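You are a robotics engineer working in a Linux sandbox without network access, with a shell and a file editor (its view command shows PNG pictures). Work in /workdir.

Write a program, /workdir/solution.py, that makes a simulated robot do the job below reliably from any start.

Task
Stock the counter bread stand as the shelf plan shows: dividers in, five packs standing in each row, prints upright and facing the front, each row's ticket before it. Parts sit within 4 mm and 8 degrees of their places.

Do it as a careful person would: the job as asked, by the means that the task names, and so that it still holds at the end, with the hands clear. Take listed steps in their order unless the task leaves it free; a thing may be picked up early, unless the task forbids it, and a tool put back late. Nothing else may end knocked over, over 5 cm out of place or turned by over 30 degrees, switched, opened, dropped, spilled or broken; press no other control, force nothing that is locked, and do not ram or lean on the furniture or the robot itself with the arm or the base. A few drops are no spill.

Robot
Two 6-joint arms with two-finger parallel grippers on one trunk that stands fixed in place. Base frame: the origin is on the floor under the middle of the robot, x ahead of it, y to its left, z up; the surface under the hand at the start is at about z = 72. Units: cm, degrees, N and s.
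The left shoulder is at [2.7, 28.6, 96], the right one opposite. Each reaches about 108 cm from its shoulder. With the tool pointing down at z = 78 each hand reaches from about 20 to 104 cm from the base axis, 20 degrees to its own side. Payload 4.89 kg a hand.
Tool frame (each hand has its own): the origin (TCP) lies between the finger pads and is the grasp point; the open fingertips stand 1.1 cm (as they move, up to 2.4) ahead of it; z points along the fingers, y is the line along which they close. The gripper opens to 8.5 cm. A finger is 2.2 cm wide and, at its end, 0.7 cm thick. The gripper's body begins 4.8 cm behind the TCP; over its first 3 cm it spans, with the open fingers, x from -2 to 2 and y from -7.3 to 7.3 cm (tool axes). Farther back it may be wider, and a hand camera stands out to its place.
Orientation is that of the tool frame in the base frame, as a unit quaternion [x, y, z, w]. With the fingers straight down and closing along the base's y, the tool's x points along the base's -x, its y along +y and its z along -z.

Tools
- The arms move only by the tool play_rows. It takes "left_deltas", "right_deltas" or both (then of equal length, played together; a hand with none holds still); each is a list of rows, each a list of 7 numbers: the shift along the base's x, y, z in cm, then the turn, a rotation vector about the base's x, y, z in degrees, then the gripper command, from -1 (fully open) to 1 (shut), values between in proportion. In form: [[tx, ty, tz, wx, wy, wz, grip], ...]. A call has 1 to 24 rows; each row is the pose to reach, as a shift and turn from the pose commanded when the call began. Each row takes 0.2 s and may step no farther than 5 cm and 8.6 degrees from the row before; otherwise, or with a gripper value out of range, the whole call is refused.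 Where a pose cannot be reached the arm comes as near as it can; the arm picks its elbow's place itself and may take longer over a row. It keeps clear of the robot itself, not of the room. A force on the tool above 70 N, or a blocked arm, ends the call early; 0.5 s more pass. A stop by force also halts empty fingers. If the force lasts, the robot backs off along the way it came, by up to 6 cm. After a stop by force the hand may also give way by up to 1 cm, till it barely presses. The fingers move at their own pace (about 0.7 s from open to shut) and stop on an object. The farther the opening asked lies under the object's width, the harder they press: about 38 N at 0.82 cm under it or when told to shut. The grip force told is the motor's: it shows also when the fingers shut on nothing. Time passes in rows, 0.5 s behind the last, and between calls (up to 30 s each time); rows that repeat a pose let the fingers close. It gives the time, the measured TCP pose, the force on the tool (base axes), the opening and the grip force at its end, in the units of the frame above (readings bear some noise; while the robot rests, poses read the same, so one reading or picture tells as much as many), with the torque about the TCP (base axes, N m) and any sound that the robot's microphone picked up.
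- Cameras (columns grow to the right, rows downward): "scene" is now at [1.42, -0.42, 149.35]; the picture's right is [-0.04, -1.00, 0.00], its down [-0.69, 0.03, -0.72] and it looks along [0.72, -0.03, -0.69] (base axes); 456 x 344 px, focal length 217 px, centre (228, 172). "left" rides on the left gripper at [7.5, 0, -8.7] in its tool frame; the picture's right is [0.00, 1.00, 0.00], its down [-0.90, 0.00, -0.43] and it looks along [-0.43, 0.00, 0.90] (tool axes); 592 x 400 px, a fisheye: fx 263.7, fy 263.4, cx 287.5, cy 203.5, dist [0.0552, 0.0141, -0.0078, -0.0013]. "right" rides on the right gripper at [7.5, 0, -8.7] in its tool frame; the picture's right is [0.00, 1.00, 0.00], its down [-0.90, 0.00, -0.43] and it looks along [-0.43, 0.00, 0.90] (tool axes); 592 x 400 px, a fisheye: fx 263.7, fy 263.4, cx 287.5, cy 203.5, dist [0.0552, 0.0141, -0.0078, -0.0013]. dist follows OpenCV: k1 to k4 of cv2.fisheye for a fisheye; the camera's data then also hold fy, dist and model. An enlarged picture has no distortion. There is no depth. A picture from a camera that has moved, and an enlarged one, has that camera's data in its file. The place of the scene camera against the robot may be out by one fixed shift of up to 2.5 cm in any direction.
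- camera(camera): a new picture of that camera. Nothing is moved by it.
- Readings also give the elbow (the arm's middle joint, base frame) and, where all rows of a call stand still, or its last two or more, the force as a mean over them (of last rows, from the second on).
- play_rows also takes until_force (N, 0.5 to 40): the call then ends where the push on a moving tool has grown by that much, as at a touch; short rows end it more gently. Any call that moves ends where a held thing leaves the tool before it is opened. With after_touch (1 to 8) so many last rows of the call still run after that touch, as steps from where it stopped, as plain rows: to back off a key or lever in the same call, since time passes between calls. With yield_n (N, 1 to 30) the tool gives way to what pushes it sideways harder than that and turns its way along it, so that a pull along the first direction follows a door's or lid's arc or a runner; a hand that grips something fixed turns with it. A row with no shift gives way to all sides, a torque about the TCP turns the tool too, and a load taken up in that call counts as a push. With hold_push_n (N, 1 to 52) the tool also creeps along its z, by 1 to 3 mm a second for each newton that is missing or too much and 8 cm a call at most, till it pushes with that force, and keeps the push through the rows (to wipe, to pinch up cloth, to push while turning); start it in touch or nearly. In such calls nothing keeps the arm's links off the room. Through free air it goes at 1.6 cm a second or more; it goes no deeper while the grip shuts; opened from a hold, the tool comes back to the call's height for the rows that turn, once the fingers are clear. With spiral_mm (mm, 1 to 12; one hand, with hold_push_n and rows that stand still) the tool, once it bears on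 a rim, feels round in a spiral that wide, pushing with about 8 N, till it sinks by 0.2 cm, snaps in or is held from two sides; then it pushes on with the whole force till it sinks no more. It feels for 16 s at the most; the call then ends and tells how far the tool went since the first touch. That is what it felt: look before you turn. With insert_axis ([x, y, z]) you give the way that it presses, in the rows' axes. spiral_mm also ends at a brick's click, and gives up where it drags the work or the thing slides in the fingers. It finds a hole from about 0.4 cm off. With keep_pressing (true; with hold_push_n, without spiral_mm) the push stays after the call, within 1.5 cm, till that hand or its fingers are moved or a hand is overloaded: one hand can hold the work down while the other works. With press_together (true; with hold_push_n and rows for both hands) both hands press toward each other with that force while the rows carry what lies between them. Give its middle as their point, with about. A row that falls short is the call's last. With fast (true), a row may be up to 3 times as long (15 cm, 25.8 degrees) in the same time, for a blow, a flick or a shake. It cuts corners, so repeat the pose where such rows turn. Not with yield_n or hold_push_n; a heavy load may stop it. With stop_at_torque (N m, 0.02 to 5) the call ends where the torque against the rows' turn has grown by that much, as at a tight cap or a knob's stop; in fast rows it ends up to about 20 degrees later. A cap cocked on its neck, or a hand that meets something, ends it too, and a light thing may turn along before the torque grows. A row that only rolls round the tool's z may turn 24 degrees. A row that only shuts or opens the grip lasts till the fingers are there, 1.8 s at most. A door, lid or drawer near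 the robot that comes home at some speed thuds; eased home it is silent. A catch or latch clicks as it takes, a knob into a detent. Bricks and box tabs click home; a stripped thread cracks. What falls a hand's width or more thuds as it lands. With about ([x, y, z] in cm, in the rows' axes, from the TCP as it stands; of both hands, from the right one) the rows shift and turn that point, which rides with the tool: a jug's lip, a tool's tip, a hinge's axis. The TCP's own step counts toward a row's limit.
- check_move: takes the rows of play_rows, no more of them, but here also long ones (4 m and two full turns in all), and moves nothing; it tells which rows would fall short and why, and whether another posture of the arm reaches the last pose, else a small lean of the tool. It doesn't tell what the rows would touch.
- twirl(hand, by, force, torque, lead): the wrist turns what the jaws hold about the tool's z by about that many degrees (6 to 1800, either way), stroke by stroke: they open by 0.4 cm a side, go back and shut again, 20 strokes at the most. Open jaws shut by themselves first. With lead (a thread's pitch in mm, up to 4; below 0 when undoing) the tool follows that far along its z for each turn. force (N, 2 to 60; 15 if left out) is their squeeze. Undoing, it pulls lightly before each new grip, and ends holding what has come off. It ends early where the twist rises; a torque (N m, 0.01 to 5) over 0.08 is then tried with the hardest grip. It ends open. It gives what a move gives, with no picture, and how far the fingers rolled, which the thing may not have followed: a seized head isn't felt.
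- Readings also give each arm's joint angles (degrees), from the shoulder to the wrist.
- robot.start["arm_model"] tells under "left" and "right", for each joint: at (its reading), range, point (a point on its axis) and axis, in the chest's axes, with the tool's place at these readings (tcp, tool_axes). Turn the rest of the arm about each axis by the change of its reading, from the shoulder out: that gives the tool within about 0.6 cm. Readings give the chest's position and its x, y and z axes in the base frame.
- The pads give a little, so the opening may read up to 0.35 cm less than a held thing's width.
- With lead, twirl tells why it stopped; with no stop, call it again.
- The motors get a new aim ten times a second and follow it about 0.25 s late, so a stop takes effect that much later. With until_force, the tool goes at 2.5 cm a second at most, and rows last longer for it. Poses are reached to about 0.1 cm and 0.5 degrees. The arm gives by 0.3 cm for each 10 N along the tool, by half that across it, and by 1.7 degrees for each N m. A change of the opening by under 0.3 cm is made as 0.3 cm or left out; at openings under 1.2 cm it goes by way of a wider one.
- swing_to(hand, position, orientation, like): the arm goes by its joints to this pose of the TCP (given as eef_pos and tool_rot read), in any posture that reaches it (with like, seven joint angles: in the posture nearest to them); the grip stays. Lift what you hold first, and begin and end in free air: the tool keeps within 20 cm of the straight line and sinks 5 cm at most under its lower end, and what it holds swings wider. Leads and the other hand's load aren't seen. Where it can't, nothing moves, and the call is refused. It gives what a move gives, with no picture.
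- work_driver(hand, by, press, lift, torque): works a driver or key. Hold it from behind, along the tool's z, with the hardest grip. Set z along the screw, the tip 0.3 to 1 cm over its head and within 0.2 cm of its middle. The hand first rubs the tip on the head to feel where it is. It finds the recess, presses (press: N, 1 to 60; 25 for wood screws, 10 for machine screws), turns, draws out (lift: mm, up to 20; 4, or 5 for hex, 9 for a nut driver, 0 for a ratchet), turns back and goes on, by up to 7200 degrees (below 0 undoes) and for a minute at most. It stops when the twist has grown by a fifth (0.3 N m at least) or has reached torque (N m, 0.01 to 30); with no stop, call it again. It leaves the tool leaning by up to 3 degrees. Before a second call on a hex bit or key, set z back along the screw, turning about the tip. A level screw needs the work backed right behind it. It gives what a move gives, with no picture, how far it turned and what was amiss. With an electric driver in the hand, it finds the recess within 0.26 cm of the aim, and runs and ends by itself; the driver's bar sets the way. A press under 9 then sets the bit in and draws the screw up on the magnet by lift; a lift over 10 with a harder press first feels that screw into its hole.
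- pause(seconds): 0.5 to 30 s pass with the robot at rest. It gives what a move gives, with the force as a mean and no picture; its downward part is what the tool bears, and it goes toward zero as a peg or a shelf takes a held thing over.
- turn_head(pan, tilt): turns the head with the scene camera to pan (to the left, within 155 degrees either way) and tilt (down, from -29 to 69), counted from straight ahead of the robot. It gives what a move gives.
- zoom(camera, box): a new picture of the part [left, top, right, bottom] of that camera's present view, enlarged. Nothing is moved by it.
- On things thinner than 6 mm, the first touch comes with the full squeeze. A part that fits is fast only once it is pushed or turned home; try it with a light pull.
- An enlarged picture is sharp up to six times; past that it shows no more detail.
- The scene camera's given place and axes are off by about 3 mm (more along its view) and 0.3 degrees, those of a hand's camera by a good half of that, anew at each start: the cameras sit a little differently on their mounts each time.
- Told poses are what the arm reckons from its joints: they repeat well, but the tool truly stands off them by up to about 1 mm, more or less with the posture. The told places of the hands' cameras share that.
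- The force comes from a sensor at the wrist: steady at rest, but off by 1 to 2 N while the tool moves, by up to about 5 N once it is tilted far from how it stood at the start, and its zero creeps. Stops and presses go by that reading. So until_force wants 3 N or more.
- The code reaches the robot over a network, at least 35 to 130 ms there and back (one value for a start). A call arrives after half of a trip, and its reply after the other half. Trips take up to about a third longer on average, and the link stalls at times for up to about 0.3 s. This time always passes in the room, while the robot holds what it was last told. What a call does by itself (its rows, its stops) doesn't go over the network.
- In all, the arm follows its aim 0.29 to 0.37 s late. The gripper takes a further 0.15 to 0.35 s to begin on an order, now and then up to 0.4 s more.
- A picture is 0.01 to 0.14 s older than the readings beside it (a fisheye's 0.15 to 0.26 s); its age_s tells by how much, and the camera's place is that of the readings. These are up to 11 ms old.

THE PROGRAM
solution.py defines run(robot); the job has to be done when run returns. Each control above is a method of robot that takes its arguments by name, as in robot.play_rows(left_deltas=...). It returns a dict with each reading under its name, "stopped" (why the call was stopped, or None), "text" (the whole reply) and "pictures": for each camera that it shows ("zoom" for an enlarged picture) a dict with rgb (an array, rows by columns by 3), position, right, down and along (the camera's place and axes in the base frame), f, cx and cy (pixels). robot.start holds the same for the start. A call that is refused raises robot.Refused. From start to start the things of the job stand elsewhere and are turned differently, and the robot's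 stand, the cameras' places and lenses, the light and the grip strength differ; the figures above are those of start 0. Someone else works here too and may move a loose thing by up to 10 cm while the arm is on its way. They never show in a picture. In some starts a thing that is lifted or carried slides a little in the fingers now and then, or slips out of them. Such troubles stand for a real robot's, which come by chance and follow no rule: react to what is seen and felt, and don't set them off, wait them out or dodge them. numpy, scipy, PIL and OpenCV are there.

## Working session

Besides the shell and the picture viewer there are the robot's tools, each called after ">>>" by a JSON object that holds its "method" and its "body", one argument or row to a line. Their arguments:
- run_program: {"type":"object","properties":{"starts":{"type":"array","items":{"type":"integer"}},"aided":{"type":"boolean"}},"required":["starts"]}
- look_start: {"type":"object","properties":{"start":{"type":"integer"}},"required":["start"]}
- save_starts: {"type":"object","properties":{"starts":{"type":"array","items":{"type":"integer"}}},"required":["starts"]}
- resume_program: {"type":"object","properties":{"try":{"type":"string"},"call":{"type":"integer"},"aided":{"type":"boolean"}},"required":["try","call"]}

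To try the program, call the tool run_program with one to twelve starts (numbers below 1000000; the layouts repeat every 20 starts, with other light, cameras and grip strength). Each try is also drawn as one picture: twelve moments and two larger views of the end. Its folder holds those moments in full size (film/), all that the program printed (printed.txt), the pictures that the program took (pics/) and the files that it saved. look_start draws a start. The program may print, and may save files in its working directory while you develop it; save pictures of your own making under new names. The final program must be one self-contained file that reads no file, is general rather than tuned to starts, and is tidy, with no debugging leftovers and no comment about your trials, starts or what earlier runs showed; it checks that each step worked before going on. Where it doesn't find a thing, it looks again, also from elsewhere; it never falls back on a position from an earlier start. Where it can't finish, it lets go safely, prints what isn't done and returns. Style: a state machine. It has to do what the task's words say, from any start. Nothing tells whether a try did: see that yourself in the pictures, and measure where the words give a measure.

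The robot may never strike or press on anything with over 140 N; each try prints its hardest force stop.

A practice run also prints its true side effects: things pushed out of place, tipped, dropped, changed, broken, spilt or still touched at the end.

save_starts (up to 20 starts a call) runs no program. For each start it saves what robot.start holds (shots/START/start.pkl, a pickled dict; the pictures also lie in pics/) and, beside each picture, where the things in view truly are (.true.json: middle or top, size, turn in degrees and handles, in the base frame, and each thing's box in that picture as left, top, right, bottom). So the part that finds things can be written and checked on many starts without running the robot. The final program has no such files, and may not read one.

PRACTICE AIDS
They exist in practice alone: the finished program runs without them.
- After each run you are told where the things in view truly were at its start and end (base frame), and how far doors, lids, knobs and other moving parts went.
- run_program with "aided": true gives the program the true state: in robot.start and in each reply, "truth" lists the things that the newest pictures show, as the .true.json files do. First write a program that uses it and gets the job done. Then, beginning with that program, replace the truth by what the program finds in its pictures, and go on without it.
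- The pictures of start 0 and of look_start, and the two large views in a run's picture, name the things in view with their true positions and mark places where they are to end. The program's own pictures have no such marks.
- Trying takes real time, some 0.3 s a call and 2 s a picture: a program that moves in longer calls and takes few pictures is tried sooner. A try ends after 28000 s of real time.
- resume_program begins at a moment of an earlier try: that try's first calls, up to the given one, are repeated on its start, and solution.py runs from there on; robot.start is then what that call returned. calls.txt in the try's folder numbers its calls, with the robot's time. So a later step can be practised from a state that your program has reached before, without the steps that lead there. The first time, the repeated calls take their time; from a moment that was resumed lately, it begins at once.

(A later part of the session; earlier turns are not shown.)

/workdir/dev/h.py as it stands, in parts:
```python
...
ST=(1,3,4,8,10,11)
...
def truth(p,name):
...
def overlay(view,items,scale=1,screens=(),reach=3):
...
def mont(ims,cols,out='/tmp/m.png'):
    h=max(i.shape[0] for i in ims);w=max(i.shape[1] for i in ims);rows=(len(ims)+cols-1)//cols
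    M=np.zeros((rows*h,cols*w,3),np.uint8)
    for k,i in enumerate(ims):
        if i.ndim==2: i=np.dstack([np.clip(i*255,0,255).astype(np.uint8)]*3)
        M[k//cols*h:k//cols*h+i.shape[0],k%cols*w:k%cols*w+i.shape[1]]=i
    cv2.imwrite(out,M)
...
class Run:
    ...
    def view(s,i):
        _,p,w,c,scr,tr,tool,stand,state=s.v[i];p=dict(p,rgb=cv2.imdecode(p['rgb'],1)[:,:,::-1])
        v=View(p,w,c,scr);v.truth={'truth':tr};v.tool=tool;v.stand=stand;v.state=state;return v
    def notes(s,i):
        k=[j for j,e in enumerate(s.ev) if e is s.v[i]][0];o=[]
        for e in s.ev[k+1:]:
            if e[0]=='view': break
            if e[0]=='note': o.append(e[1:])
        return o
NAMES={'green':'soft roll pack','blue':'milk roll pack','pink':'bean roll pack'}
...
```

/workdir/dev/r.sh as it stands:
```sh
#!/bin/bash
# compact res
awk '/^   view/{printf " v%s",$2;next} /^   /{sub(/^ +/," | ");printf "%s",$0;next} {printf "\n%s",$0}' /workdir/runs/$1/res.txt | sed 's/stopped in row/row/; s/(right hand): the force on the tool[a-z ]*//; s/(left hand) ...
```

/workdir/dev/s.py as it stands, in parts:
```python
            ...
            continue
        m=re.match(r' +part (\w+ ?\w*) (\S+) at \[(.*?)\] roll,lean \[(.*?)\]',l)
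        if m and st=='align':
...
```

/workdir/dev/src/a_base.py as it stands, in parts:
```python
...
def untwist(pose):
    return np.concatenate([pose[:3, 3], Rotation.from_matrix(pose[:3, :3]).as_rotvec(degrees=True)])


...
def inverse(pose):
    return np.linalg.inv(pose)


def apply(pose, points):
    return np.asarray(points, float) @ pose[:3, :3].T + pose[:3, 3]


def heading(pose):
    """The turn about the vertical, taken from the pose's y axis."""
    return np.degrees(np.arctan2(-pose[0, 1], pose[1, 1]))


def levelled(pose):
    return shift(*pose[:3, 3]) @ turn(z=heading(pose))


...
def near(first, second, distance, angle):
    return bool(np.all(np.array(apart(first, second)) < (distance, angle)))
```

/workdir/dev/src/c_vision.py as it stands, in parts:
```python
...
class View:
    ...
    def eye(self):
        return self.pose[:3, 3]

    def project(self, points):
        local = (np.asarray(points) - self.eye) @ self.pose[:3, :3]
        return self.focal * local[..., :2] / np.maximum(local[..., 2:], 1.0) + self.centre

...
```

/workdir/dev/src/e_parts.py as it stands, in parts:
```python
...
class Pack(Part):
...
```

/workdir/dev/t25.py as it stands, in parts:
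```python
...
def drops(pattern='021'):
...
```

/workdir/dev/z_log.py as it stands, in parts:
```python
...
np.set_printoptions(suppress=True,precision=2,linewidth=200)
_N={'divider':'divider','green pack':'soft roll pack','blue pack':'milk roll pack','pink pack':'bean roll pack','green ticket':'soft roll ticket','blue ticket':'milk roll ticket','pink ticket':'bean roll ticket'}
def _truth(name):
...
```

View /tmp/m.png

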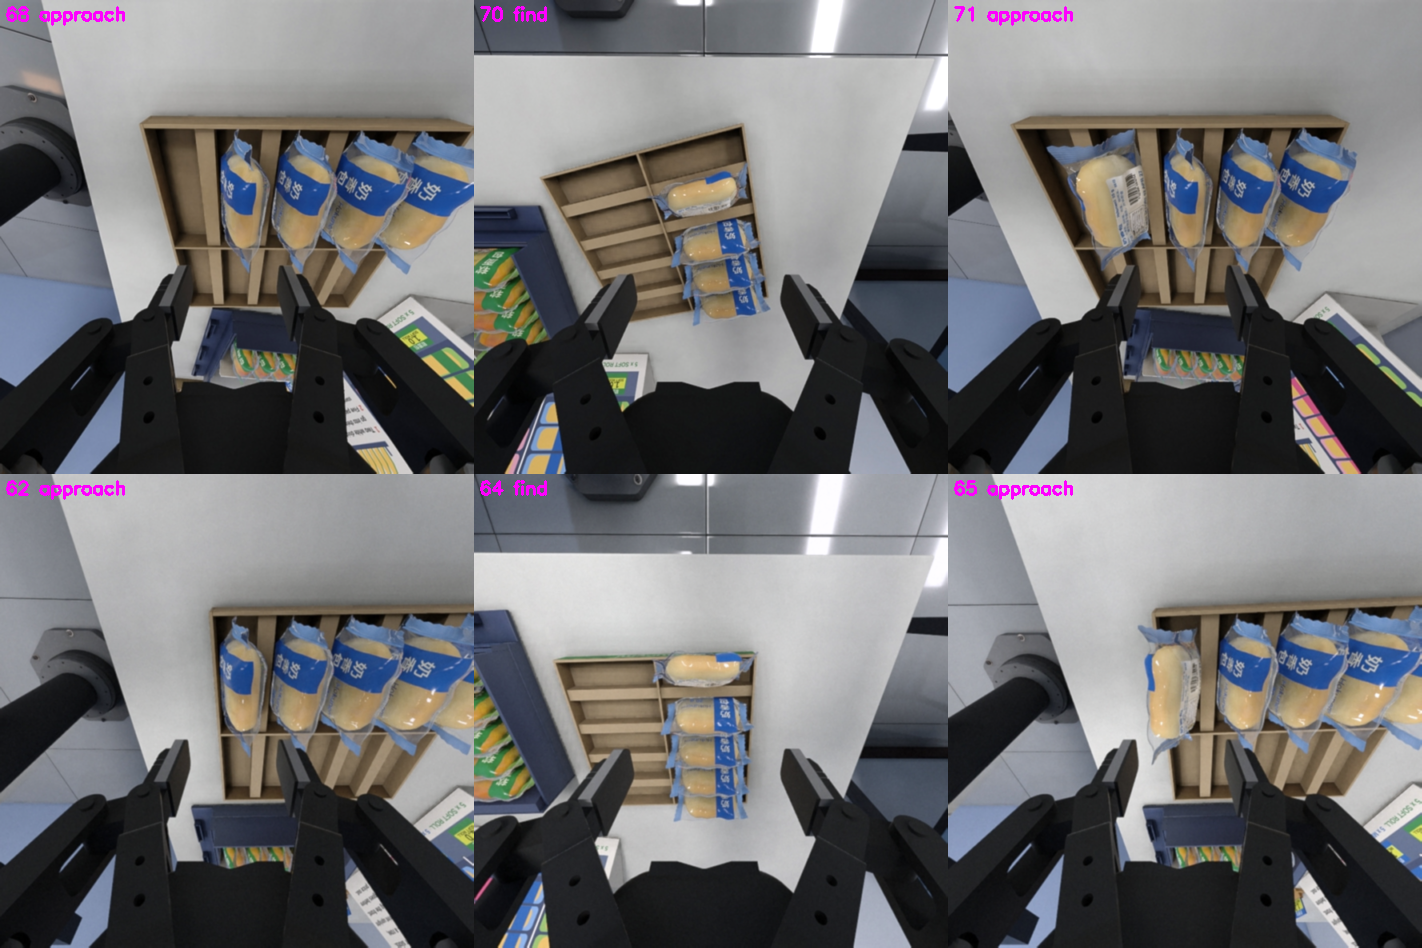

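```bash
cd /workdir/dev && python s.py 020; python s.py 025 30; grep -n "def close" -A14 bak/src020/d_hand.py; grep -n "def carry" -A10 bak/src020/g_job.py;  grep -n "class Pack" -A4 bak/src020/e_parts.py
```

```text
020_start0 find 10 appr 23 grasp 23 lean 15 18 | sag@0:1.15 stop:carry@13 lost@13 back_out@18 back_out@18
020_start13 find 8 appr 19 grasp 18 lean 15 19 | give_up@18
020_start14 find 7 appr 20 grasp 20 lean 16 20 |
020_start15 find 7 appr 20 grasp 20 lean 16 18 | slide@7:0.4/0.56
020_start17 find 7 appr 20 grasp 20 lean 15 17 | slide@16:0.2/0.39 back_out@19 back_out@19
020_start2 find 9 appr 20 grasp 20 lean 11 17 | slide@7:0.2/0.37 slide@8:0.1/0.32 stop:lean@8 slide@12:0.1/0.3 slide@13:0.1/0.36 stop:lean@13 slide@14:0.1/0.33 stop:lean@14 slide@15:0.2/0.35 stop:lean@15 slide@16:0.1/0.36
020_start3 find 2 appr 3 grasp 3 lean 3 16 | back_out@0 back_out@2 back_out@2 back_out@2 back_out@2 back_out@2 back_out@2 back_out@2 back_out@2 give_up@2
020_start4 find 2 appr 3 grasp 3 lean 6 16 | back_out@2 back_out@2 back_out@2 back_out@2 back_out@2 back_out@2 back_out@2 back_out@2 give_up@2
020_start5 find 7 appr 20 grasp 20 lean 15 23 | back_out@0 back_out@1
020_start6 find 8 appr 20 grasp 20 lean 15 19 | slide@9:0.5/0.45
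020_start7 find 4 appr 7 grasp 7 lean -37 18 | stop:carry@6 lost@6 give_up@6
020_start9 find 7 appr 20 grasp 20 lean 17 21 |
025_start20 find 9 appr 21 grasp 21 lean 15 19 | slide@12:0.2/0.33
025_start21 find 13 appr 21 grasp 21 lean -34 18 | stop:carry@13 lost@13 give_up@16
025_start23 find 8 appr 26 grasp 26 lean 2 89 | back_out@1 back_out@1 sag@1:5.86 back_out@1 slide@2:0.1/0.39 back_out@14 slide@14:0.5/0.48 back_out@14 back_out@14 back_out@15 back_out@15 back_out@15 back_out@15 back_out@15 back_out@15 back_out@15 back_out@15 back_out@15 back_out@15 back_out@15 back_out@15 give_up@15
025_start24 find 13 appr 25 grasp 24 lean -86 35 | sag@0:1.08 back_out@3 back_out@4 slide@4:-0.1/0.37 stop:grasp@4 stop:grasp@4 stop:grasp@4 back_out@4 back_out@4 back_out@4 slide@4:-0.2/0.37 back_out@4 back_out@4 back_out@4 back_out@4 back_out@4 slide@4:-0.1/0.34 back_out@4 back_out@4 give_up@4 stop:carry@5 lost@5 stop:carry@12 THUD@12 lost@12 slide@12:0.0/0.39 give_up@13 slide@13:0.6/0.92
025_start30 find 11 appr 21 grasp 21 lean -31 18 | back_out@0 back_out@1 stop:carry@13 stop:carry@13 lost@13 give_up@16 stop:carry@16 THUD@16 lost@16
025_start31 find 7 appr 21 grasp 20 lean 14 18 | slide@10:0.1/0.37 slide@12:0.1/0.39 stop:lean@12 slide@14:0.0/0.34 slide@16:0.1/0.34 back_out@17 back_out@19 back_out@19
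025_start33 find 10 appr 20 grasp 20 lean -45 18 | slide@11:0.5/0.52 stop:carry@15 lost@15 give_up@16
025_start36 find 7 appr 20 grasp 20 lean 15 20 |
025_start38 find 8 appr 21 grasp 21 lean 15 18 |
025_start39 find 11 appr 22 grasp 21 lean -28 20 | sag@0:0.98 stop:carry@5 lost@5 stop:carry@12 lost@12 give_up@16 back_out@18 back_out@18 back_out@18 back_out@18 back_out@18
297:    def carry(self):
298-        self.hand.go(shift(z=3) @ self.hand.pose, 1)
299-        stopped = self.holding() and self.hand.travel(self.lookout())
300-        if not self.holding():
301-            return self.lost
302-        return self.carry if stopped else self.align
303-
304-    def align(self):
305-        """Measures the stand, and the part in the fingers, in one picture."""
306-        view, tool = self.look(WIDEST if isinstance(self.part, Divider) else WIDE), self.hand.pose
307-        if not self.measure_stand(view, [self.part.box(tool @ self.held, 0.4)]):
104:class Pack(Part):
105-    half = np.array([1.75, 5.85, 3.3])
106-    grips = [Grip(grip_pose((0, 0, abs(tilt) / 90 - 0.2), 3.5, yaw, tilt), 3.48, 5.3, 3.31, cost + abs(tilt) / 15)
107-             for yaw, cost in ((-90, 0), (90, 1.5)) for tilt in (0, -10, 10, -20, 20, -30, 30)]
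108-    play_in_hand, play_in_seat = [0.03, 0.06, 0.5, 0.8, 12, 0.5], [1.0, 0.4, 0.05, 1, 10, 5]
```

```bash
cd /workdir/dev && sed -n 80,140p h.py; cat > t27.py <<'E'
exec(open('/workdir/dev/h.py').read())
for d in sorted(glob.glob('/workdir/runs/02[05]_*')):
    R=Run(d[14:])
    for n,c in R.calls.items():
        if 'left the tool' in (c.get('stopped') or ''):
            s='left' if 'left hand' in c['stopped'] else 'right'
            print(d[14:],n,c['stopped'][11:17],*['| %.1fs z%.1f o%.2f f%.1f'%(R.calls[k]['time_s']-R.calls[k-1].get('time_s',0),R.calls[k][s+'_eef_pos'][2],R.calls[k][s+'_opening'],R.calls[k][s+'_grasp_force']) for k in range(n-3,n+2) if s+'_eef_pos' in R.calls[k]])
E
python t27.py
```

```text
            H[:6,:6]+=np.diag(sp**-2.);g[:6]+=off/sp**2;K=H[6:,:6]@np.linalg.inv(H[:6,:6])
            A+=H[6:,6:]-K@H[:6,6:];b+=g[6:]-K@g[:6];rms.append(np.median(abs(R)))
        x-=np.linalg.solve(A,b);print(rd,x,'med',np.mean(rms).round(2),'share',np.mean([f.share for f in out]).round(2))
    print('sd',np.sqrt(np.diag(np.linalg.inv(A))))
    return x,out
def scenecal(L):
    T=truth(L[6],'stand')[0];S=fit([STAND,SLOTS],[L[i]['view'] for i in (6,7,8,12,13,14)],T,[.5,.5,0,0,0,1]).pose
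    V=[L[i]['view'] for i in range(1,6)]
    f=fit([STAND],V,slide(STAND,V[0],S,4).pose,[1.5,1.5,1.5,0,0,.3],reaches=(16,10,5,3))
    for i in range(6): L[i]['view'].pose=S@inverse(f.pose)@L[i]['view'].pose
    return S,f
def mosaic(L):
    ref=L[4]['view'];v=View(L[4],np.ones(3),np.eye(4));v.pose=ref.pose;v.centre=ref.centre+[450,220];v.size=np.array([1400,620])
    g=np.stack(np.meshgrid(np.arange(1400),np.arange(620)),-1);v.colour=np.zeros((620,1400,3),np.float32)
    for i in (0,1,2,5,3,4):
        u=L[i]['view'];q=(g-v.centre)/v.focal*u.focal+u.centre;ok=np.all((q>1)&(q<u.size-2),-1);v.colour[ok]=sample(u.colour,q)[ok]
    return v
class Run:
    def __init__(s,name):
        s.ev=pickle.load(open(glob.glob(f'/workdir/runs/{name}/log.pkl')[0],'rb'));s.v=[e for e in s.ev if e[0]=='view'];s.calls={e[1]:e[3] for e in s.ev if e[0]=='call'}
    def view(s,i):
        _,p,w,c,scr,tr,tool,stand,state=s.v[i];p=dict(p,rgb=cv2.imdecode(p['rgb'],1)[:,:,::-1])
        v=View(p,w,c,scr);v.truth={'truth':tr};v.tool=tool;v.stand=stand;v.state=state;return v
    def notes(s,i):
        k=[j for j,e in enumerate(s.ev) if e is s.v[i]][0];o=[]
        for e in s.ev[k+1:]:
            if e[0]=='view': break
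            if e[0]=='note': o.append(e[1:])
        return o
NAMES={'green':'soft roll pack','blue':'milk roll pack','pink':'bean roll pack'}
def packviews():
    "(tag, view, colour, true loose packs)"
    for r in ('015_start12','015_start1','015_start8','013_start7'):
        R=Run(r);first=None;done=collections.Counter()
        for i,e in enumerate(R.v):
            n=[x[1] for k in (i,i+1) if k<len(R.v) for x in R.notes(k) if x[0]=='part']
            if e[8] in('find','approach') and e[1]['f']<500 and (n and 'pack' in n[0][0] or r=='015_start1' and 90<i<97):
                v=R.view(i);c=n[0][0].split()[0] if n else 'blue';T=[t for t in truth(v.truth,NAMES[c]) if t[2,3]<76.5]
                if n and n[0][2][2,3]>76.5: continue
                if c=='pink':
                    if T: first=T[0]
                    if first is None: continue
                    T=[shift(*(5.17*k*levelled(first)[:3,0]))@first for k in range(5)];k=min(range(5),key=lambda k:apart(T[k],n[0][2])[0]);T=T[k:]
                if T: yield (r,i,e[8]),v,c,T
020_start0 311 row 1  | 686.3s z82.3 o5.37 f0.0 | 2.9s z77.8 o5.37 f0.1 | 2.2s z77.8 o3.45 f3.1 | 1.5s z80.8 o3.60 f0.0
020_start0 312 row 6  | 686.3s z82.3 o5.37 f0.0 | 2.9s z77.8 o5.37 f0.1 | 2.2s z77.8 o3.45 f3.1 | 1.5s z80.8 o3.60 f0.0 | 1.8s z80.8 o8.53 f0.0
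020_start0 330 row 1  | 711.7s z82.1 o5.31 f0.1 | 3.0s z77.7 o5.31 f0.0 | 1.9s z77.6 o4.00 f1.6 | 1.4s z77.6 o3.92 f0.0
020_start13 350 row 1  | 761.5s z82.4 o5.36 f0.1 | 3.1s z77.8 o5.36 f0.2 | 2.1s z77.8 o3.60 f0.4 | 1.2s z77.8 o3.88 f0.1
020_start6 274 row 1  | 598.4s z82.3 o5.32 f0.1 | 3.0s z77.9 o5.32 f0.2 | 2.4s z77.9 o4.16 f1.4 | 1.0s z77.9 o3.92 f0.0
020_start7 153 row 6  | 3.0s z77.8 o5.28 f0.0 | 1.4s z77.9 o3.48 f3.5 | 1.8s z80.9 o3.48 f3.7 | 2.0s z90.1 o3.40 f0.1 | 1.7s z90.0 o8.52 f0.1
025_start21 334 row 6  | 2.7s z78.0 o3.41 f3.3 | 1.3s z78.0 o3.87 f0.1 | 1.5s z78.0 o3.35 f5.4 | 2.0s z81.0 o3.24 f0.2 | 4.2s z104.0 o3.24 f0.1
025_start23 117 row 1  | 246.5s z82.3 o5.36 f0.0 | 2.9s z77.9 o5.36 f0.1 | 2.5s z77.9 o3.72 f1.4 | 1.4s z77.9 o3.83 f0.1
025_start23 162 row 1  | 3.1s z77.8 o5.32 f0.2 | 1.6s z77.8 o3.48 f8.4 | 1.3s z77.8 o3.87 f0.0 | 2.0s z77.9 o3.48 f4.2 | 1.2s z77.9 o3.93 f0.0
025_start24 264 row 5  | 1.6s z77.8 o3.48 f7.1 | 1.4s z77.8 o3.87 f0.0 | 1.6s z77.9 o3.43 f5.5 | 1.3s z80.8 o3.17 f0.0 | 4.5s z92.6 o8.51 f0.1
025_start24 414 row 13 | 3.2s z77.7 o5.28 f0.0 | 2.1s z77.7 o3.41 f5.4 | 1.8s z80.7 o3.41 f4.5 | 3.3s z90.0 o3.08 f0.0 | 3.2s z92.5 o8.51 f0.1
025_start30 341 row 2  | 723.0s z82.2 o5.33 f0.0 | 2.9s z77.8 o5.33 f0.1 | 2.4s z77.7 o3.38 f6.2 | 0.7s z78.7 o3.35 f6.6 | 1.2s z86.2 o3.35 f0.1
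025_start30 342 row 4  | 2.9s z77.8 o5.33 f0.1 | 2.4s z77.7 o3.38 f6.2 | 0.7s z78.7 o3.35 f6.6 | 1.2s z86.2 o3.35 f0.1 | 3.7s z92.5 o8.53 f0.0
025_start30 462 row 7  | 3.1s z77.7 o1.80 f0.0 | 1.2s z77.7 o0.40 f22.6 | 1.7s z80.7 o0.40 f23.5 | 1.9s z90.0 o0.00 f21.1 | 3.9s z104.0 o0.00 f22.5
025_start31 205 row 1  | 434.9s z82.5 o5.32 f0.1 | 2.8s z78.0 o5.32 f0.0 | 2.3s z78.0 o4.24 f1.0 | 1.2s z78.0 o3.92 f0.0
025_start31 207 row 1  | 2.8s z78.0 o5.32 f0.0 | 2.3s z78.0 o4.24 f1.0 | 1.2s z78.0 o3.92 f0.0 | 2.1s z78.0 o3.43 f4.0 | 0.9s z78.0 o3.89 f0.1
025_start31 230 row 1  | 3.1s z77.9 o5.32 f0.0 | 1.2s z77.9 o3.43 f8.5 | 1.2s z77.9 o3.89 f0.1 | 1.8s z77.9 o4.24 f0.0 | 1.3s z77.9 o3.92 f0.1
025_start33 283 row 1  | 622.6s z82.2 o5.28 f0.1 | 3.1s z77.7 o5.28 f0.1 | 3.0s z77.8 o3.44 f2.2 | 1.3s z77.8 o3.92 f0.0
025_start33 285 row 1  | 3.1s z77.7 o5.28 f0.1 | 3.0s z77.8 o3.44 f2.2 | 1.3s z77.8 o3.92 f0.0 | 2.4s z77.8 o3.48 f4.4 | 0.9s z77.8 o3.92 f0.2
025_start33 287 row 1  | 1.3s z77.8 o3.92 f0.0 | 2.4s z77.8 o3.48 f4.4 | 0.9s z77.8 o3.92 f0.2 | 2.0s z77.8 o3.44 f1.1 | 1.1s z77.8 o3.88 f0.0
025_start33 352 row 6  | 3.0s z77.8 o5.28 f0.2 | 1.5s z77.8 o3.40 f4.5 | 1.9s z80.8 o3.40 f3.9 | 1.8s z90.0 o3.20 f0.1 | 4.9s z92.5 o8.52 f0.1
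025_start36 291 row 1  | 672.2s z82.2 o5.32 f0.1 | 3.0s z77.8 o5.32 f0.1 | 2.1s z77.7 o4.23 f1.2 | 1.4s z77.7 o3.93 f0.1
025_start36 364 row 1  | 1.6s z77.8 o3.88 f0.1 | 1.4s z77.8 o3.40 f2.5 | 1.5s z77.8 o3.88 f0.1 | 2.2s z77.8 o4.23 f0.0 | 1.4s z77.8 o3.93 f0.0
025_start38 322 row 1  | 720.8s z82.4 o5.36 f0.1 | 3.0s z77.9 o5.36 f0.1 | 2.7s z78.0 o3.48 f6.1 | 1.2s z78.0 o3.88 f0.0
025_start39 145 row 5  | 1.5s z77.9 o3.89 f0.2 | 1.1s z77.9 o3.56 f5.1 | 1.7s z80.9 o3.56 f5.2 | 1.8s z89.9 o3.40 f0.1 | 4.3s z92.5 o8.51 f0.0
025_start39 234 row 1  | 511.1s z82.7 o5.31 f0.0 | 3.1s z78.0 o5.31 f0.0 | 2.2s z78.1 o3.60 f1.5 | 1.3s z78.1 o3.89 f0.1
025_start39 300 row 5  | 1.2s z78.0 o3.40 f3.4 | 1.1s z78.0 o3.83 f0.1 | 1.1s z78.0 o3.40 f3.9 | 1.7s z80.9 o3.23 f0.0 | 4.5s z104.0 o3.23 f0.1
```

```bash
cd /workdir/dev && cat t25.py x_drop.py x2.py; python t25.py 2>&1 | tail -30
```

```text
exec(open('/workdir/dev/h.py').read())
def drops(pattern='021'):
    for d in sorted(glob.glob(f'/workdir/runs/{pattern}_start*')):
        R=Run(d[14:]);name=None;idx=[]
        for l in open(d+'/res.txt'):
            w=l.split()
            if w[0]=='lost': name=w[1:3];idx=[];k=int(w[w.index('call')-1])
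            elif w[0]=='view' and name: idx.append(int(w[1]))
            elif w[0]=='FELL':
                import re
                T=[eval(m) for m in re.findall(r'\(\[.*?\]\)',l)]
                yield d[14:],R,name,idx,T
                name=None
if __name__=='__main__':
    ims=[]
    for run,R,name,idx,T in drops():
        v=R.view(idx[0]);c=v.project(T[0][0]);im=overlay(v,[]);im=cv2.getRectSubPix(im,(220,220),tuple(map(float,c)))
        cv2.putText(im,f'{len(ims)} {run[9:]} t{T[0][2]}',(3,14),0,.5,(0,255,255),1);ims.append(im)
    mont(ims,6)

# ---- DEV: injected drops
_RNG=[None];_PLAN=[None]
def _plan(job):
    if _PLAN[0] is None:
        r=_RNG[0]=np.random.default_rng(int(job.link.robot.start['pictures']['scene']['rgb'].sum())+SEED)
        _PLAN[0]=WHEN(r);_w('   dropplan',_PLAN[0])
    return _PLAN[0]
_carry=Job.carry
def _dcarry(self):
    k=20-len(self.todo)
    if k not in _plan(self): return _carry(self)
    _PLAN[0].remove(k);r=_RNG[0];hand=self.hand
    hand.go(shift(z=3)@hand.pose,1)
    def play(poses,opening=None,**o):
        d=np.cumsum([apart(a,b)[0] for a,b in zip([hand.pose]+poses,poses)])
        at=r.uniform(2,20) if r.random()<.55 else r.uniform(10,d[-1])
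        j=min(int(np.searchsorted(d,at)),20);origin=hand.pose;g=[1-2*x/FULL_OPENING for x in(hand.asked,self.leg.grip.width+.9)]
        rows=[[*(p-origin)[:3,3].tolist(),*untwist(p@inverse(origin))[3:].tolist(),g[i>=j]] for i,p in enumerate((poses+poses[-1:]*3)[:j+3])]
        self.link.call('play_rows',**{hand.side+'_deltas':rows});self.link.call('pause',seconds=1);hand.grip(hand.asked);_w('   DROP',at,d[-1]);return 'x'
    hand.play=lambda *a,**k:(hand.__dict__.pop('play'),play(*a,**k))[1]
    hand.travel(self.lookout())
    return self.lost
Job.carry=_dcarry
SEED=1
WHEN=lambda r:[2+int(r.integers(5)),7,12+int(r.integers(5)),17,18]
def _lost(self):
    self.held=None;spot=np.append(self.hand.pose[:2,3],75)
    for yaw in (0,-100,100):
        for v in self.views_of([spot],28,25,yaw): pass
    self.look_over_counter()
    _w('   FELL',spot,*[(t['centre'],t['yaw'],t['tilt'],t['foot_top_z']) for P,t in _truth(_N[self.part.name]) if not(abs(t['centre'][2]-75.7)<.15 and 70<t['tilt']<80) and not any_inside(P[:3,3],self.counter.part_boxes())])
    return self.give_up
Job.lost=_lost
```

View /tmp/m.png

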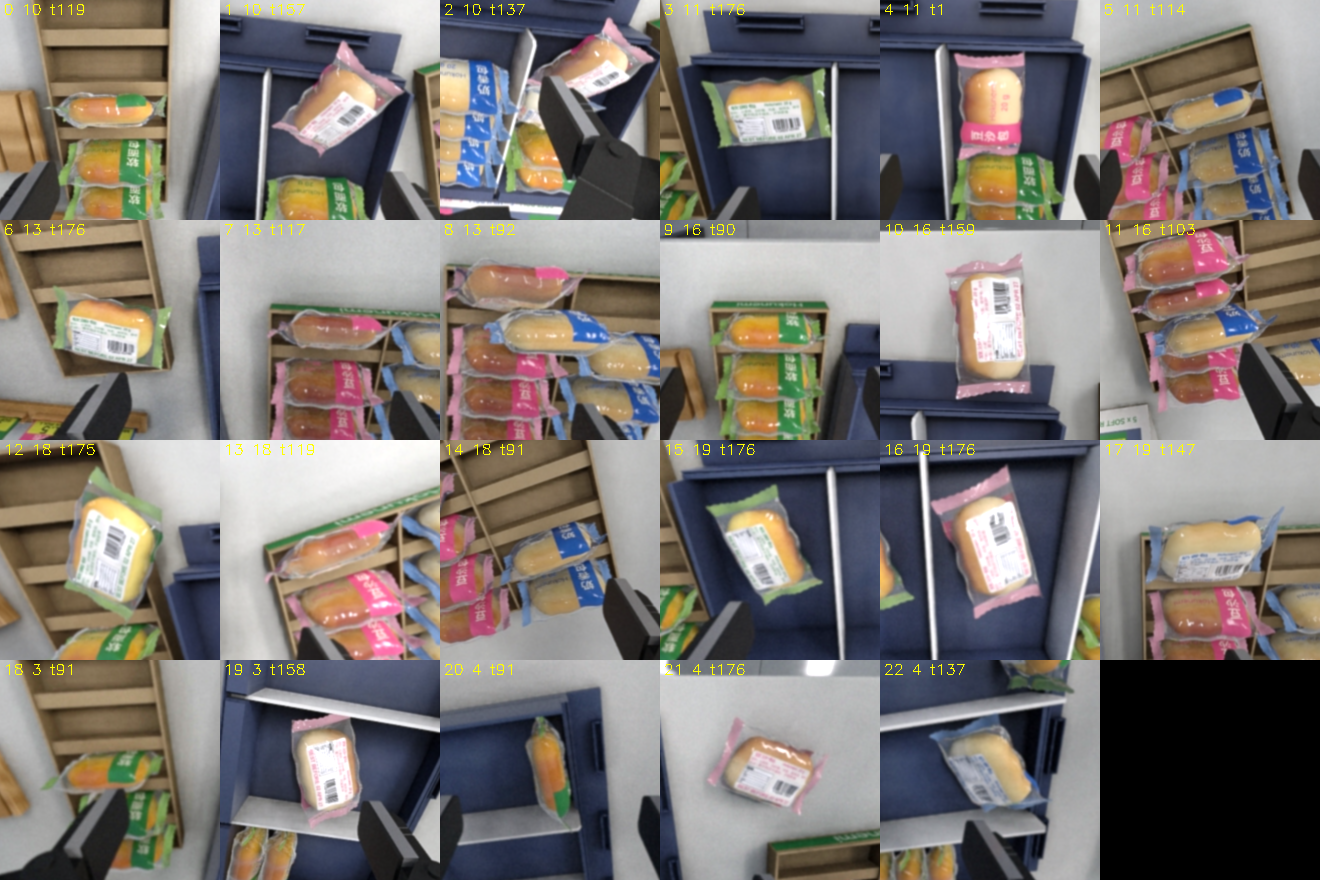

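```bash
cd /workdir/dev && python - <<'E'
__name__='x'
exec(open('t25.py').read())
for k,(run,R,name,idx,T) in enumerate(drops()): print(k,run[9:],name,idx,T)
print(R.view(idx[0]).truth['truth'][5])
E
```

```text
0 10 ['green', 'pack'] [27, 28, 29, 30] [([62.6, -43.7, 75.8], -90.0, 119, [71.9, 79.7])]
1 10 ['pink', 'pack'] [33, 34, 35, 36] [([66.2, -1.0, 77.0], -36.0, 157, [72.8, 81.3])]
2 10 ['blue', 'pack'] [55, 56, 57, 58] [([70.9, -3.9, 78.6], -173.0, 137, [72.7, 84.5])]
3 11 ['green', 'pack'] [25, 26, 27, 28] [([66.1, -17.3, 76.1], -86.0, 176, [73.8, 78.3])]
4 11 ['pink', 'pack'] [31, 32, 33, 34] [([68.6, 6.0, 76.2], 180.0, 1, [74.2, 78.1])]
5 11 ['blue', 'pack'] [41, 42, 43, 44] [([63.8, 39.8, 75.7], -72.0, 114, [71.9, 79.5])]
6 13 ['green', 'pack'] [34, 35, 36, 37] [([70.0, -27.0, 76.0], -102.0, 176, [73.8, 78.2])]
7 13 ['pink', 'pack'] [40, 41, 42, 43] [([59.2, 34.3, 76.3], -99.0, 117, [71.4, 81.3])]
8 13 ['blue', 'pack'] [46, 47, 48, 49] [([62.6, 37.7, 78.2], -91.0, 92, [74.6, 81.8])]
9 16 ['green', 'pack'] [20, 21, 22, 23] [([62.4, -28.7, 75.7], -90.0, 90, [72.4, 79.0])]
10 16 ['pink', 'pack'] [26, 27, 28, 29] [([61.5, 12.0, 74.6], 5.0, 159, [70.6, 78.6])]
11 16 ['blue', 'pack'] [44, 45, 46, 47] [([78.7, 34.3, 78.3], -76.0, 103, [74.3, 82.2])]
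12 18 ['green', 'pack'] [27, 28, 29, 30] [([67.3, -34.9, 76.3], -30.0, 175, [74.0, 78.6])]
13 18 ['pink', 'pack'] [33, 34, 35, 36] [([72.1, 20.0, 76.5], -77.0, 119, [71.3, 81.7])]
14 18 ['blue', 'pack'] [52, 53, 54, 55] [([83.2, 38.0, 75.7], -66.0, 91, [72.3, 79.1])]
15 19 ['green', 'pack'] [26, 27, 28, 29] [([72.8, -21.9, 76.1], -162.0, 176, [73.8, 78.3])]
16 19 ['pink', 'pack'] [32, 33, 34, 35] [([72.1, -9.9, 76.1], 22.0, 176, [73.8, 78.3])]
17 19 ['blue', 'pack'] [38, 39, 40, 41] [([67.1, 20.9, 76.2], -86.0, 147, [72.6, 79.7])]
18 3 ['green', 'pack'] [36, 37, 38, 39] [([76.8, -24.7, 75.7], -86.0, 91, [72.3, 79.1])]
19 3 ['pink', 'pack'] [42, 43, 44, 45] [([81.8, -0.9, 76.9], -168.0, 158, [73.1, 80.6])]
20 4 ['green', 'pack'] [43, 44, 45, 46] [([64.5, 4.1, 77.7], -169.0, 91, [74.3, 81.1])]
21 4 ['pink', 'pack'] [49, 50, 51, 52] [([62.5, 20.8, 73.7], -109.0, 176, [71.4, 75.9])]
22 4 ['blue', 'pack'] [55, 56, 57, 58] [([77.4, 3.2, 77.4], -142.0, 137, [73.7, 81.0])]
{'name': 'fresh soft roll pack', 'centre': [91.1, 0.1, 77.7], 'size': [11.7, 6.6, 3.6], 'yaw': -172.0, 'tilt': 74, 'foot_top_z': [74.0, 81.4]}
```

```bash
cd /workdir/dev && ./r.sh 025_start24 | grep -E "^(approach|align|insert|verify|lean) green pack" | head -22 | sed 's/ call [0-9]* t [0-9.]*//; s/green pack//g; s/roll,lean//; s/| stand [^|]*//' | cut -c1-250; echo; ./r.sh 025_start23 | grep -E "^(approach|align|insert|verify|lean) blue pack" | head -24 | sed 's/ call [0-9]* t [0-9.]*//; s/blue pack//g; s/roll,lean//; s/| stand [^|]*//' | cut -c1-250
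```

```text
approach  2 | leg right [ 18.82 -18.82 88.56] [ 8.78 12.6 5.7 ] v17 | part  1.0 at [ 21.73 -21.25 3.74]  [-0.1 11.9] yaw 78.9 err [ 0.13 -0.39 0.04] dyaw -1.9 truetilt 75
align  2 v18 | part  0.56 at [ 8.02 4.99 14.28]  [0.1 2.8] yaw 0.4 err [ 0.07 -0.47 -0.12] dyaw -2.6 truetilt 84
insert  2 | in [-0.16 0.69 -0.16] [ 0. -1. 1.3] TRUE [ 7.42 12.9 5.8 ] y0 t96 h[74.2, 81.3]
verify  2 v19 | part  0.72 at [ 7.75 12.45 5.71]  [-0.1 0. ] yaw 0.6 err [-0.01 -0.3 0.01] dyaw 0.6 truetilt 91
lean  2 v20 | part  0.69 at [ 8.71 12.32 5.7 ]  [-0.3 18. ] yaw -0.9 err [-0.02 -0.47 -0. ] dyaw -1.0 truetilt 73
approach  3 | leg right [ 24.29 -24.29 87.6 ] [ 5.13 12.6 5.7 ] v21 | part  1.0 at [ 22.66 -16.13 3.71]  [-0.4 12.4] yaw 80.5 err [ 0.09 -0.44 0.01] dyaw -0.6 truetilt 76
align  3 v22 | part  0.5 at [ 4.28 5.79 14.26]  [-0. 4.7] yaw 0.2 err [ 0.08 -0.38 -0.14] dyaw -1.0 truetilt 85
insert  3 | STOP call 108 row 15 ([90.34, -1.76, 82.14], [0.7, -0.5, -1.3]) | in [0.15 0.89 2.18] [ 0.7 -0.5 -1.3] TRUE [ 3.96 13.04 8. ] y-13 t98 h[76.3, 83.8]
align  3 v23 | part  0.48 at [ 4.29 5.81 14.44]  [ 0.1 -0.2] yaw -0.2 err [ 0.07 -0.38 -0.06] dyaw -0.3 truetilt 91
insert  3 | in [-0.14 0.6 -0.12] [-0.8 -0.9 1.8] TRUE [ 3.83 12.86 5.8 ] y0 t98 h[74.2, 81.4]
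verify  3 v24 | part  0.7 at [ 4.33 12.48 5.7 ]  [-0. -0.7] yaw 0.9 err [ 0.04 -0.33 0. ] dyaw 0.8 truetilt 91
lean  3 v25 | part  0.7 at [ 5.2 12.41 5.69]  [-0.4 15.5] yaw -0.1 err [ 0. -0.35 -0.01] dyaw -0.1 truetilt 75
approach  4 | leg right [ 24.29 -24.29 87.6 ] [ 1.48 12.6 5.7 ] v26 | part  1.0 at [ 23.32 -10.91 3.67]  [-0.4 12.7] yaw 80.3 err [ 0.14 -0.38 -0.03] dyaw -0.7 truetilt 75
align  4 v27 | part  0.52 at [ 0.48 5.87 14.22]  [0.2 4.8] yaw 0.2 err [ 0.02 -0.4 -0.18] dyaw -1.8 truetilt 83
insert  4 | STOP call 133 row 18 ([89.65, 1.58, 81.76], [-0.4, -0.5, -1.7]) | in [0.03 0.66 1.71] [-0.4 -0.5 -1.7] TRUE [ 0.32 12.91 7.6 ] y-6 t96 h[75.9, 83.4]
align  4 v28 | part  0.37 at [ 0.5 5.72 14.52]  [0.2 9. ] yaw 0.1 err [-0.02 -0.34 -0.08] dyaw 0.0 truetilt 89
insert  4 | STOP call 140 row 3 ([89.51, 1.75, 79.84], [0.5, -0.3, -0.3]) | in [-0.11 0.62 -0.08] [ 0.5 -0.3 -0.3] TRUE [ 0.3 12.91 5.8 ] y0 t105 h[74.0, 81.6]
verify  4 v29 | part  0.69 at [ 1.22 12.46 5.69]  [-0. -1.6] yaw 0.1 err [ 0.06 -0.34 -0.01] dyaw -0.0 truetilt 91
approach  4 | leg left [ 13.34 -13.34 89.28] [ 1.48 12.6 5.7 ] v30 | part  1.0 at [ 1.38 12.49 5.69]  [ 0.1 -1.3] yaw 0.4 err [ 0.22 -0.31 -0.01] dyaw 0.3 truetilt 91
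approach  4 | leg left [ 13.34 -13.34 89.28] [ 1.48 12.6 5.7 ] v31 | part  1.0 at [ 1.34 12.49 5.69]  [ 0.1 -0.1] yaw 0.7 err [ 0.17 -0.31 -0.01] dyaw 0.7 truetilt 91
approach  4 | leg left [ 13.34 -13.34 89.28] [ 1.48 12.6 5.7 ] v32 | part  1.0 at [ 1.14 12.49 5.69]  [ 0.2 -1.5] yaw 1.1 err [ 0.19 -0.25 -0.01] dyaw 0.1 truetilt 93
approach  4 | leg left [ 13.34 -13.34 89.28] [ 1.48 12.6 5.7 ] v33

approach  12 | leg left [ 0. 0. 90.] [8.78 0. 5.7 ] v76 | part  1.0 at [-39.68 -16.38 3.61]  [-0.1 11.2] yaw 96.3 err [ 0.14 -0.18 -0.09] dyaw -1.5 truetilt 75
align  12 v77 | part  0.53 at [ 7.84 1.16 14.42]  [-0.2 1.6] yaw 0.2 err [ 0.04 -0.16 -0.18] dyaw -1.6 truetilt 87
insert  12 | in [ 0.1 0.59 -0.16] [ 0.3 -1.4 2.5] TRUE [7.48 0.18 5.7 ] y1 t95 h[74.2, 81.2]
verify  12 v78 | part  0.73 at [7.74 0.05 5.69]  [ 0.1 -1.2] yaw 1.0 err [ 0.04 -0.18 -0.01] dyaw -0.8 truetilt 91
lean  12 v79 | part  0.66 at [ 8.76 -0. 5.69]  [-0.1 14.5] yaw -1.8 err [ 0.1 -0.26 -0.01] dyaw -2.6 truetilt 72
approach  13 | leg left [ 0. 0. 90.] [5.13 0. 5.7 ] v80 | part  1.0 at [-40.49 -11.27 3.57]  [-0.1 13.1] yaw 95.9 err [ 0.1 -0.19 -0.13] dyaw -1.9 truetilt 75
align  13 v81 | part  0.52 at [ 4.25 1.1 14.24]  [-0.6 2.9] yaw 0.1 err [ 0.09 -0.13 -0.26] dyaw -1.7 truetilt 85
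insert  13 | in [ 0.07 0.68 -0.22] [-0.5 -1.5 2.3] TRUE [3.73 0.14 5.7 ] y1 t95 h[74.2, 81.2]
verify  13 v82 | part  0.85 at [ 4. -0.01 5.69]  [ 0.2 -1.6] yaw 1.2 err [ 0.05 -0.19 -0.01] dyaw -0.6 truetilt 91
lean  13 v83 | part  0.65 at [ 5.11 -0.09 5.69]  [-0.2 15.5] yaw -0.4 err [ 0.03 -0.25 -0.01] dyaw -2.1 truetilt 72
approach  14 | leg left [ 13.34 13.34 -89.28] [1.48 0. 5.7 ] v84 | part  1.0 at [-41.2 -6.12 3.6 ]  [-0. 15.] yaw 97.9 err [ 0.06 -0.13 -0.1 ] dyaw 0.1 truetilt 76
align  14 v85 | part  0.57 at [ 0.56 2.34 14.07]  [-0.2 1.4] yaw -0.5 err [ 0.05 -0.21 -0.43] dyaw -1.3 truetilt 88
insert  14 | STOP call 461 row 18 ([82.07, 1.59, 82.93], [-0.1, -1.3, 0.2]) | in [0.63 0.93 2.65] [-0.1 -1.3 0.2] TRUE [0.11 0.53 8.7 ] y-56 t75 h[76.5, 84.8]
align  14 v86 | part  0.48 at [ 0.5 2.39 13.88]  [-0.1 2.3] yaw 0.4 err [ 0.09 -0.11 -0.82] dyaw -5.4 truetilt 84
insert  14 | STOP call 469 row 21 ([82.1, 1.63, 83.41], [-0.2, -1.5, 0.3]) | in [0.68 0.91 2.64] [-0.2 -1.5 0.3] TRUE [0.19 0.64 9.1 ] y-68 t70 h[76.9, 85.4]
align  14 v87 | part  0.51 at [ 0.53 2.59 14.08]  [-0.2 0.7] yaw 0.7 err [ 0.15 -0.14 -1.02] dyaw -6.2 truetilt 84
insert  14 | STOP call 477 row 22 ([82.17, 1.66, 83.67], [-0.2, -1.8, 0.4]) | in [0.8 0.91 2.61] [-0.2 -1.8 0.4] TRUE [0.18 0.74 9.4 ] y-75 t67 h[77.2, 85.7]
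align  14 v88 | part  0.48 at [ 0.56 -10.04 14.2 ]  [-0.5 1.5] yaw 0.2 err [ 0.13 -0.16 -1.2 ] dyaw -5.6 truetilt 84
insert  14 | in [ 0.11 0.79 -0.28] [ 0. -1.4 1. ] TRUE [ 0. -0. 6.7] y3 t96 h[75.0, 82.5]
verify  14 v89 | part  0.83 at [ 0.27 -0.34 5.7 ]  [ 0.3 -2. ] yaw 0.6 err [ 0.17 -0.09 0. ] dyaw -0.2 truetilt 91
lean  14 v90 | part  0.39 at [ 1.75 -0.12 5.7 ]  [ 0.6 10.9] yaw -4.9 err [-1.43 -0.13 1.5 ] dyaw 1.3 truetilt 1
approach  15 | leg left [ 0. 0. 90.] [-2.17 0. 5.7 ] v92 | part  1.0 at [-41.92 -0.95 3.7 ]  [-0.3 12.1] yaw 95.9 err [ 0.09 -0.21 -0. ] dyaw -1.9 truetilt 75
align  15 v93 | part  0.55 at [-2.95 1.15 14.27]  [-0.4 5.9] yaw 0.2 err [ 0.08 -0.2 -0.13] dyaw -1.6 truetilt 83
insert  15 | STOP call 508 row 20 ([82.82, 4.97, 81.29], [-0.4, -1.9, 1.6]) | in [0.13 0.65 1.38] [-0.4 -1.9 1.6] TRUE [-3.49 0.21 7.3 ] y1 t95 h[75.8, 82.7]
```

```bash
cd /workdir/dev && cat > t28.py <<'E'
exec(open('/workdir/dev/h.py').read())
def packobs(pat='02[05]_*'):
  for d in sorted(glob.glob('/workdir/runs/'+pat)):
    R=Run(d[14:])
    for i,e in enumerate(R.v):
        if e[8] not in('approach','align','verify','lean'): continue
        N=R.notes(i);P=[a for t,a in N if t=='part' and 'pack' in a[0]]
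        if not P: continue
        c=P[0][0].split()[0];P=P[0][2];tr={'truth':e[5]}
        T=[t for t in truth(tr,NAMES[c]) if near(t,P,1.2,20)]
        if not T: continue
        S=[a[1] for t,a in N if t=='stand'];ST=truth(tr,'stand')
        yield d[14:],R,i,e[8],c,P,T[0],((S[0]-ST[0])[:3,3] if S and ST else np.zeros(3)*np.nan)
if __name__=='__main__':
  rows=collections.defaultdict(list)
  for run,R,i,st,c,P,T,se in packobs():
    L=levelled(T);eye=apply(inverse(L),R.v[i][1]['position']);a=np.degrees(np.arctan2(eye[1],eye[2]))
    rows[st,int(round(a/12)*12)].append([*(L[:3,:3].T@(P-T)[:3,3]),(heading(P)-heading(T)+180)%360-180,untwist(inverse(T)@P)[4],(L[:3,:3].T@se)[1]])
  for k in sorted(rows):
    r=np.array(rows[k]);print(k,len(r),r.mean(0),r.std(0))
E
python t28.py
```

```text
('align', -72) 6 [-0.02 -0.73 -0.02 -1.39  3.38 -0.04] [0.08 0.04 0.06 0.42 4.94 0.02]
('align', -60) 14 [ 0.04 -0.37 -0.11 -1.1   0.86 -0.02] [0.04 0.24 0.06 1.12 3.3  0.05]
('align', -48) 8 [ 0.04 -0.25 -0.1  -0.88 -1.02  0.1 ] [0.03 0.03 0.04 0.36 0.68 0.02]
('align', -36) 16 [ 0.07 -0.23 -0.14 -1.65 -1.4  -0.03] [0.03 0.1  0.05 0.34 0.42 0.03]
('align', 0) 2 [ 0.01 -0.07 -0.28 -0.7  -0.02  0.1 ] [0.01 0.02 0.05 0.25 0.17 0.  ]
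('align', 12) 13 [ 0.05 -0.04 -0.33 -1.78 -1.05  0.05] [0.05 0.1  0.27 1.77 1.53 0.07]
('align', 24) 29 [ 0.09 -0.01 -0.16 -1.   -0.95  0.03] [0.07 0.07 0.12 0.44 0.8  0.06]
('align', 36) 143 [ 0.01  0.01 -0.07 -1.36 -0.23 -0.03] [0.05 0.1  0.08 0.58 1.07 0.1 ]
('align', 48) 19 [ 0.05  0.04 -0.08 -1.46  0.01 -0.03] [0.05 0.09 0.09 0.56 0.71 0.08]
('align', 60) 1 [ 0.06  0.17 -0.21 -0.11 -0.35  0.05] [0. 0. 0. 0. 0. 0.]
('approach', -36) 12 [ 0.11 -0.27  0.   -0.51 -0.44   nan] [0.06 0.18 0.04 0.9  1.72  nan]
('approach', -24) 7 [ 0.09 -0.25 -0.06 -1.56 -1.94   nan] [0.05 0.09 0.04 0.75 1.36  nan]
('approach', 0) 2 [ 0.02 -0.07  0.01  0.81  0.5    nan] [0.01 0.02 0.04 0.12 0.61  nan]
('approach', 12) 33 [ 0.03 -0.03  0.01  0.22  0.07   nan] [0.04 0.06 0.03 0.34 0.51  nan]
('approach', 24) 163 [ 0.02  0.01  0.06  0.01 -0.42   nan] [0.08 0.09 0.06 0.61 0.91  nan]
('approach', 36) 8 [ 0.02  0.07  0.08 -0.33 -0.19   nan] [0.04 0.08 0.03 0.52 0.63  nan]
('lean', -36) 7 [ 0.02 -0.36 -0.01 -0.16  0.58  0.02] [0.05 0.05 0.   0.72 0.4  0.01]
('lean', -24) 4 [ 0.06 -0.29 -0.01 -1.87 -1.94 -0.03] [0.1  0.03 0.   0.77 1.84 0.03]
('lean', 0) 2 [ 0.03 -0.09 -0.    0.3   0.55  0.14] [0.02 0.04 0.   0.1  0.38 0.02]
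('lean', 12) 14 [ 0.   -0.05 -0.    0.02  0.39  0.04] [0.05 0.07 0.   0.56 0.48 0.09]
('lean', 24) 68 [-0.02 -0.02  0.    0.34  0.55 -0.01] [0.06 0.1  0.   0.44 0.39 0.12]
('lean', 36) 4 [-0.01 -0.04  0.01 -0.39  0.19 -0.01] [0.07 0.1  0.   0.53 0.18 0.07]
('verify', -36) 8 [ 0.05 -0.21 -0.   -0.02  0.72  0.02] [0.05 0.09 0.01 0.62 0.75 0.02]
('verify', -24) 4 [ 0.09 -0.19 -0.01 -0.62 -0.28 -0.04] [0.07 0.   0.   0.2  0.59 0.03]
('verify', 0) 2 [ 0.08  0.01  0.   -0.7  -0.8   0.14] [0.02 0.04 0.   0.3  0.47 0.  ]
('verify', 12) 44 [ 0.08 -0.01  0.   -0.26 -0.97  0.03] [0.07 0.06 0.   0.57 1.18 0.07]
('verify', 24) 246 [ 0.05 -0.02 -0.   -0.13 -0.28 -0.01] [0.08 0.08 0.   0.48 0.75 0.11]
('verify', 36) 8 [ 0.01  0.05  0.   -0.17  0.28 -0.  ] [0.06 0.07 0.01 0.29 0.46 0.09]
```

```bash
cd /workdir/dev && cat > t29.py <<'E'
__name__='x'
exec(open('/workdir/dev/t28.py').read())
want={('align',-60):2,('align',-36):1,('approach',-36):1,('verify',-36):1,('lean',-36):1,('align',12):1,('align',36):2,('verify',24):1,('approach',24):1,('approach',-24):1}
ims=[];seen=set()
for run,R,i,st,c,P,T,se in packobs('025_start[23][3468]'):
    L=levelled(T);eye=apply(inverse(L),R.v[i][1]['position']);k=(st,int(round(np.degrees(np.arctan2(eye[1],eye[2]))/12)*12))
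    if want.get(k,0)>0 and (k,run,c) not in seen:
        seen.add((k,run,c));want[k]-=1;v=R.view(i);sh=Pack(c).shapes
        d=np.linalg.norm(eye);sc=d/10.5
        im=overlay(v,[(s,T) for s in sh],sc,reach=5);q=(v.project(T[:3,3]+[0,0,.7])+.5)*sc
        im=cv2.getRectSubPix(im,(240,400),tuple(map(float,q)));cv2.putText(im,f'{k} {run[9:]} {i}',(3,14),0,.45,(0,255,255),1);ims.append(im)
mont(ims,6)
E
python t29.py
```

```text
(no output)
```

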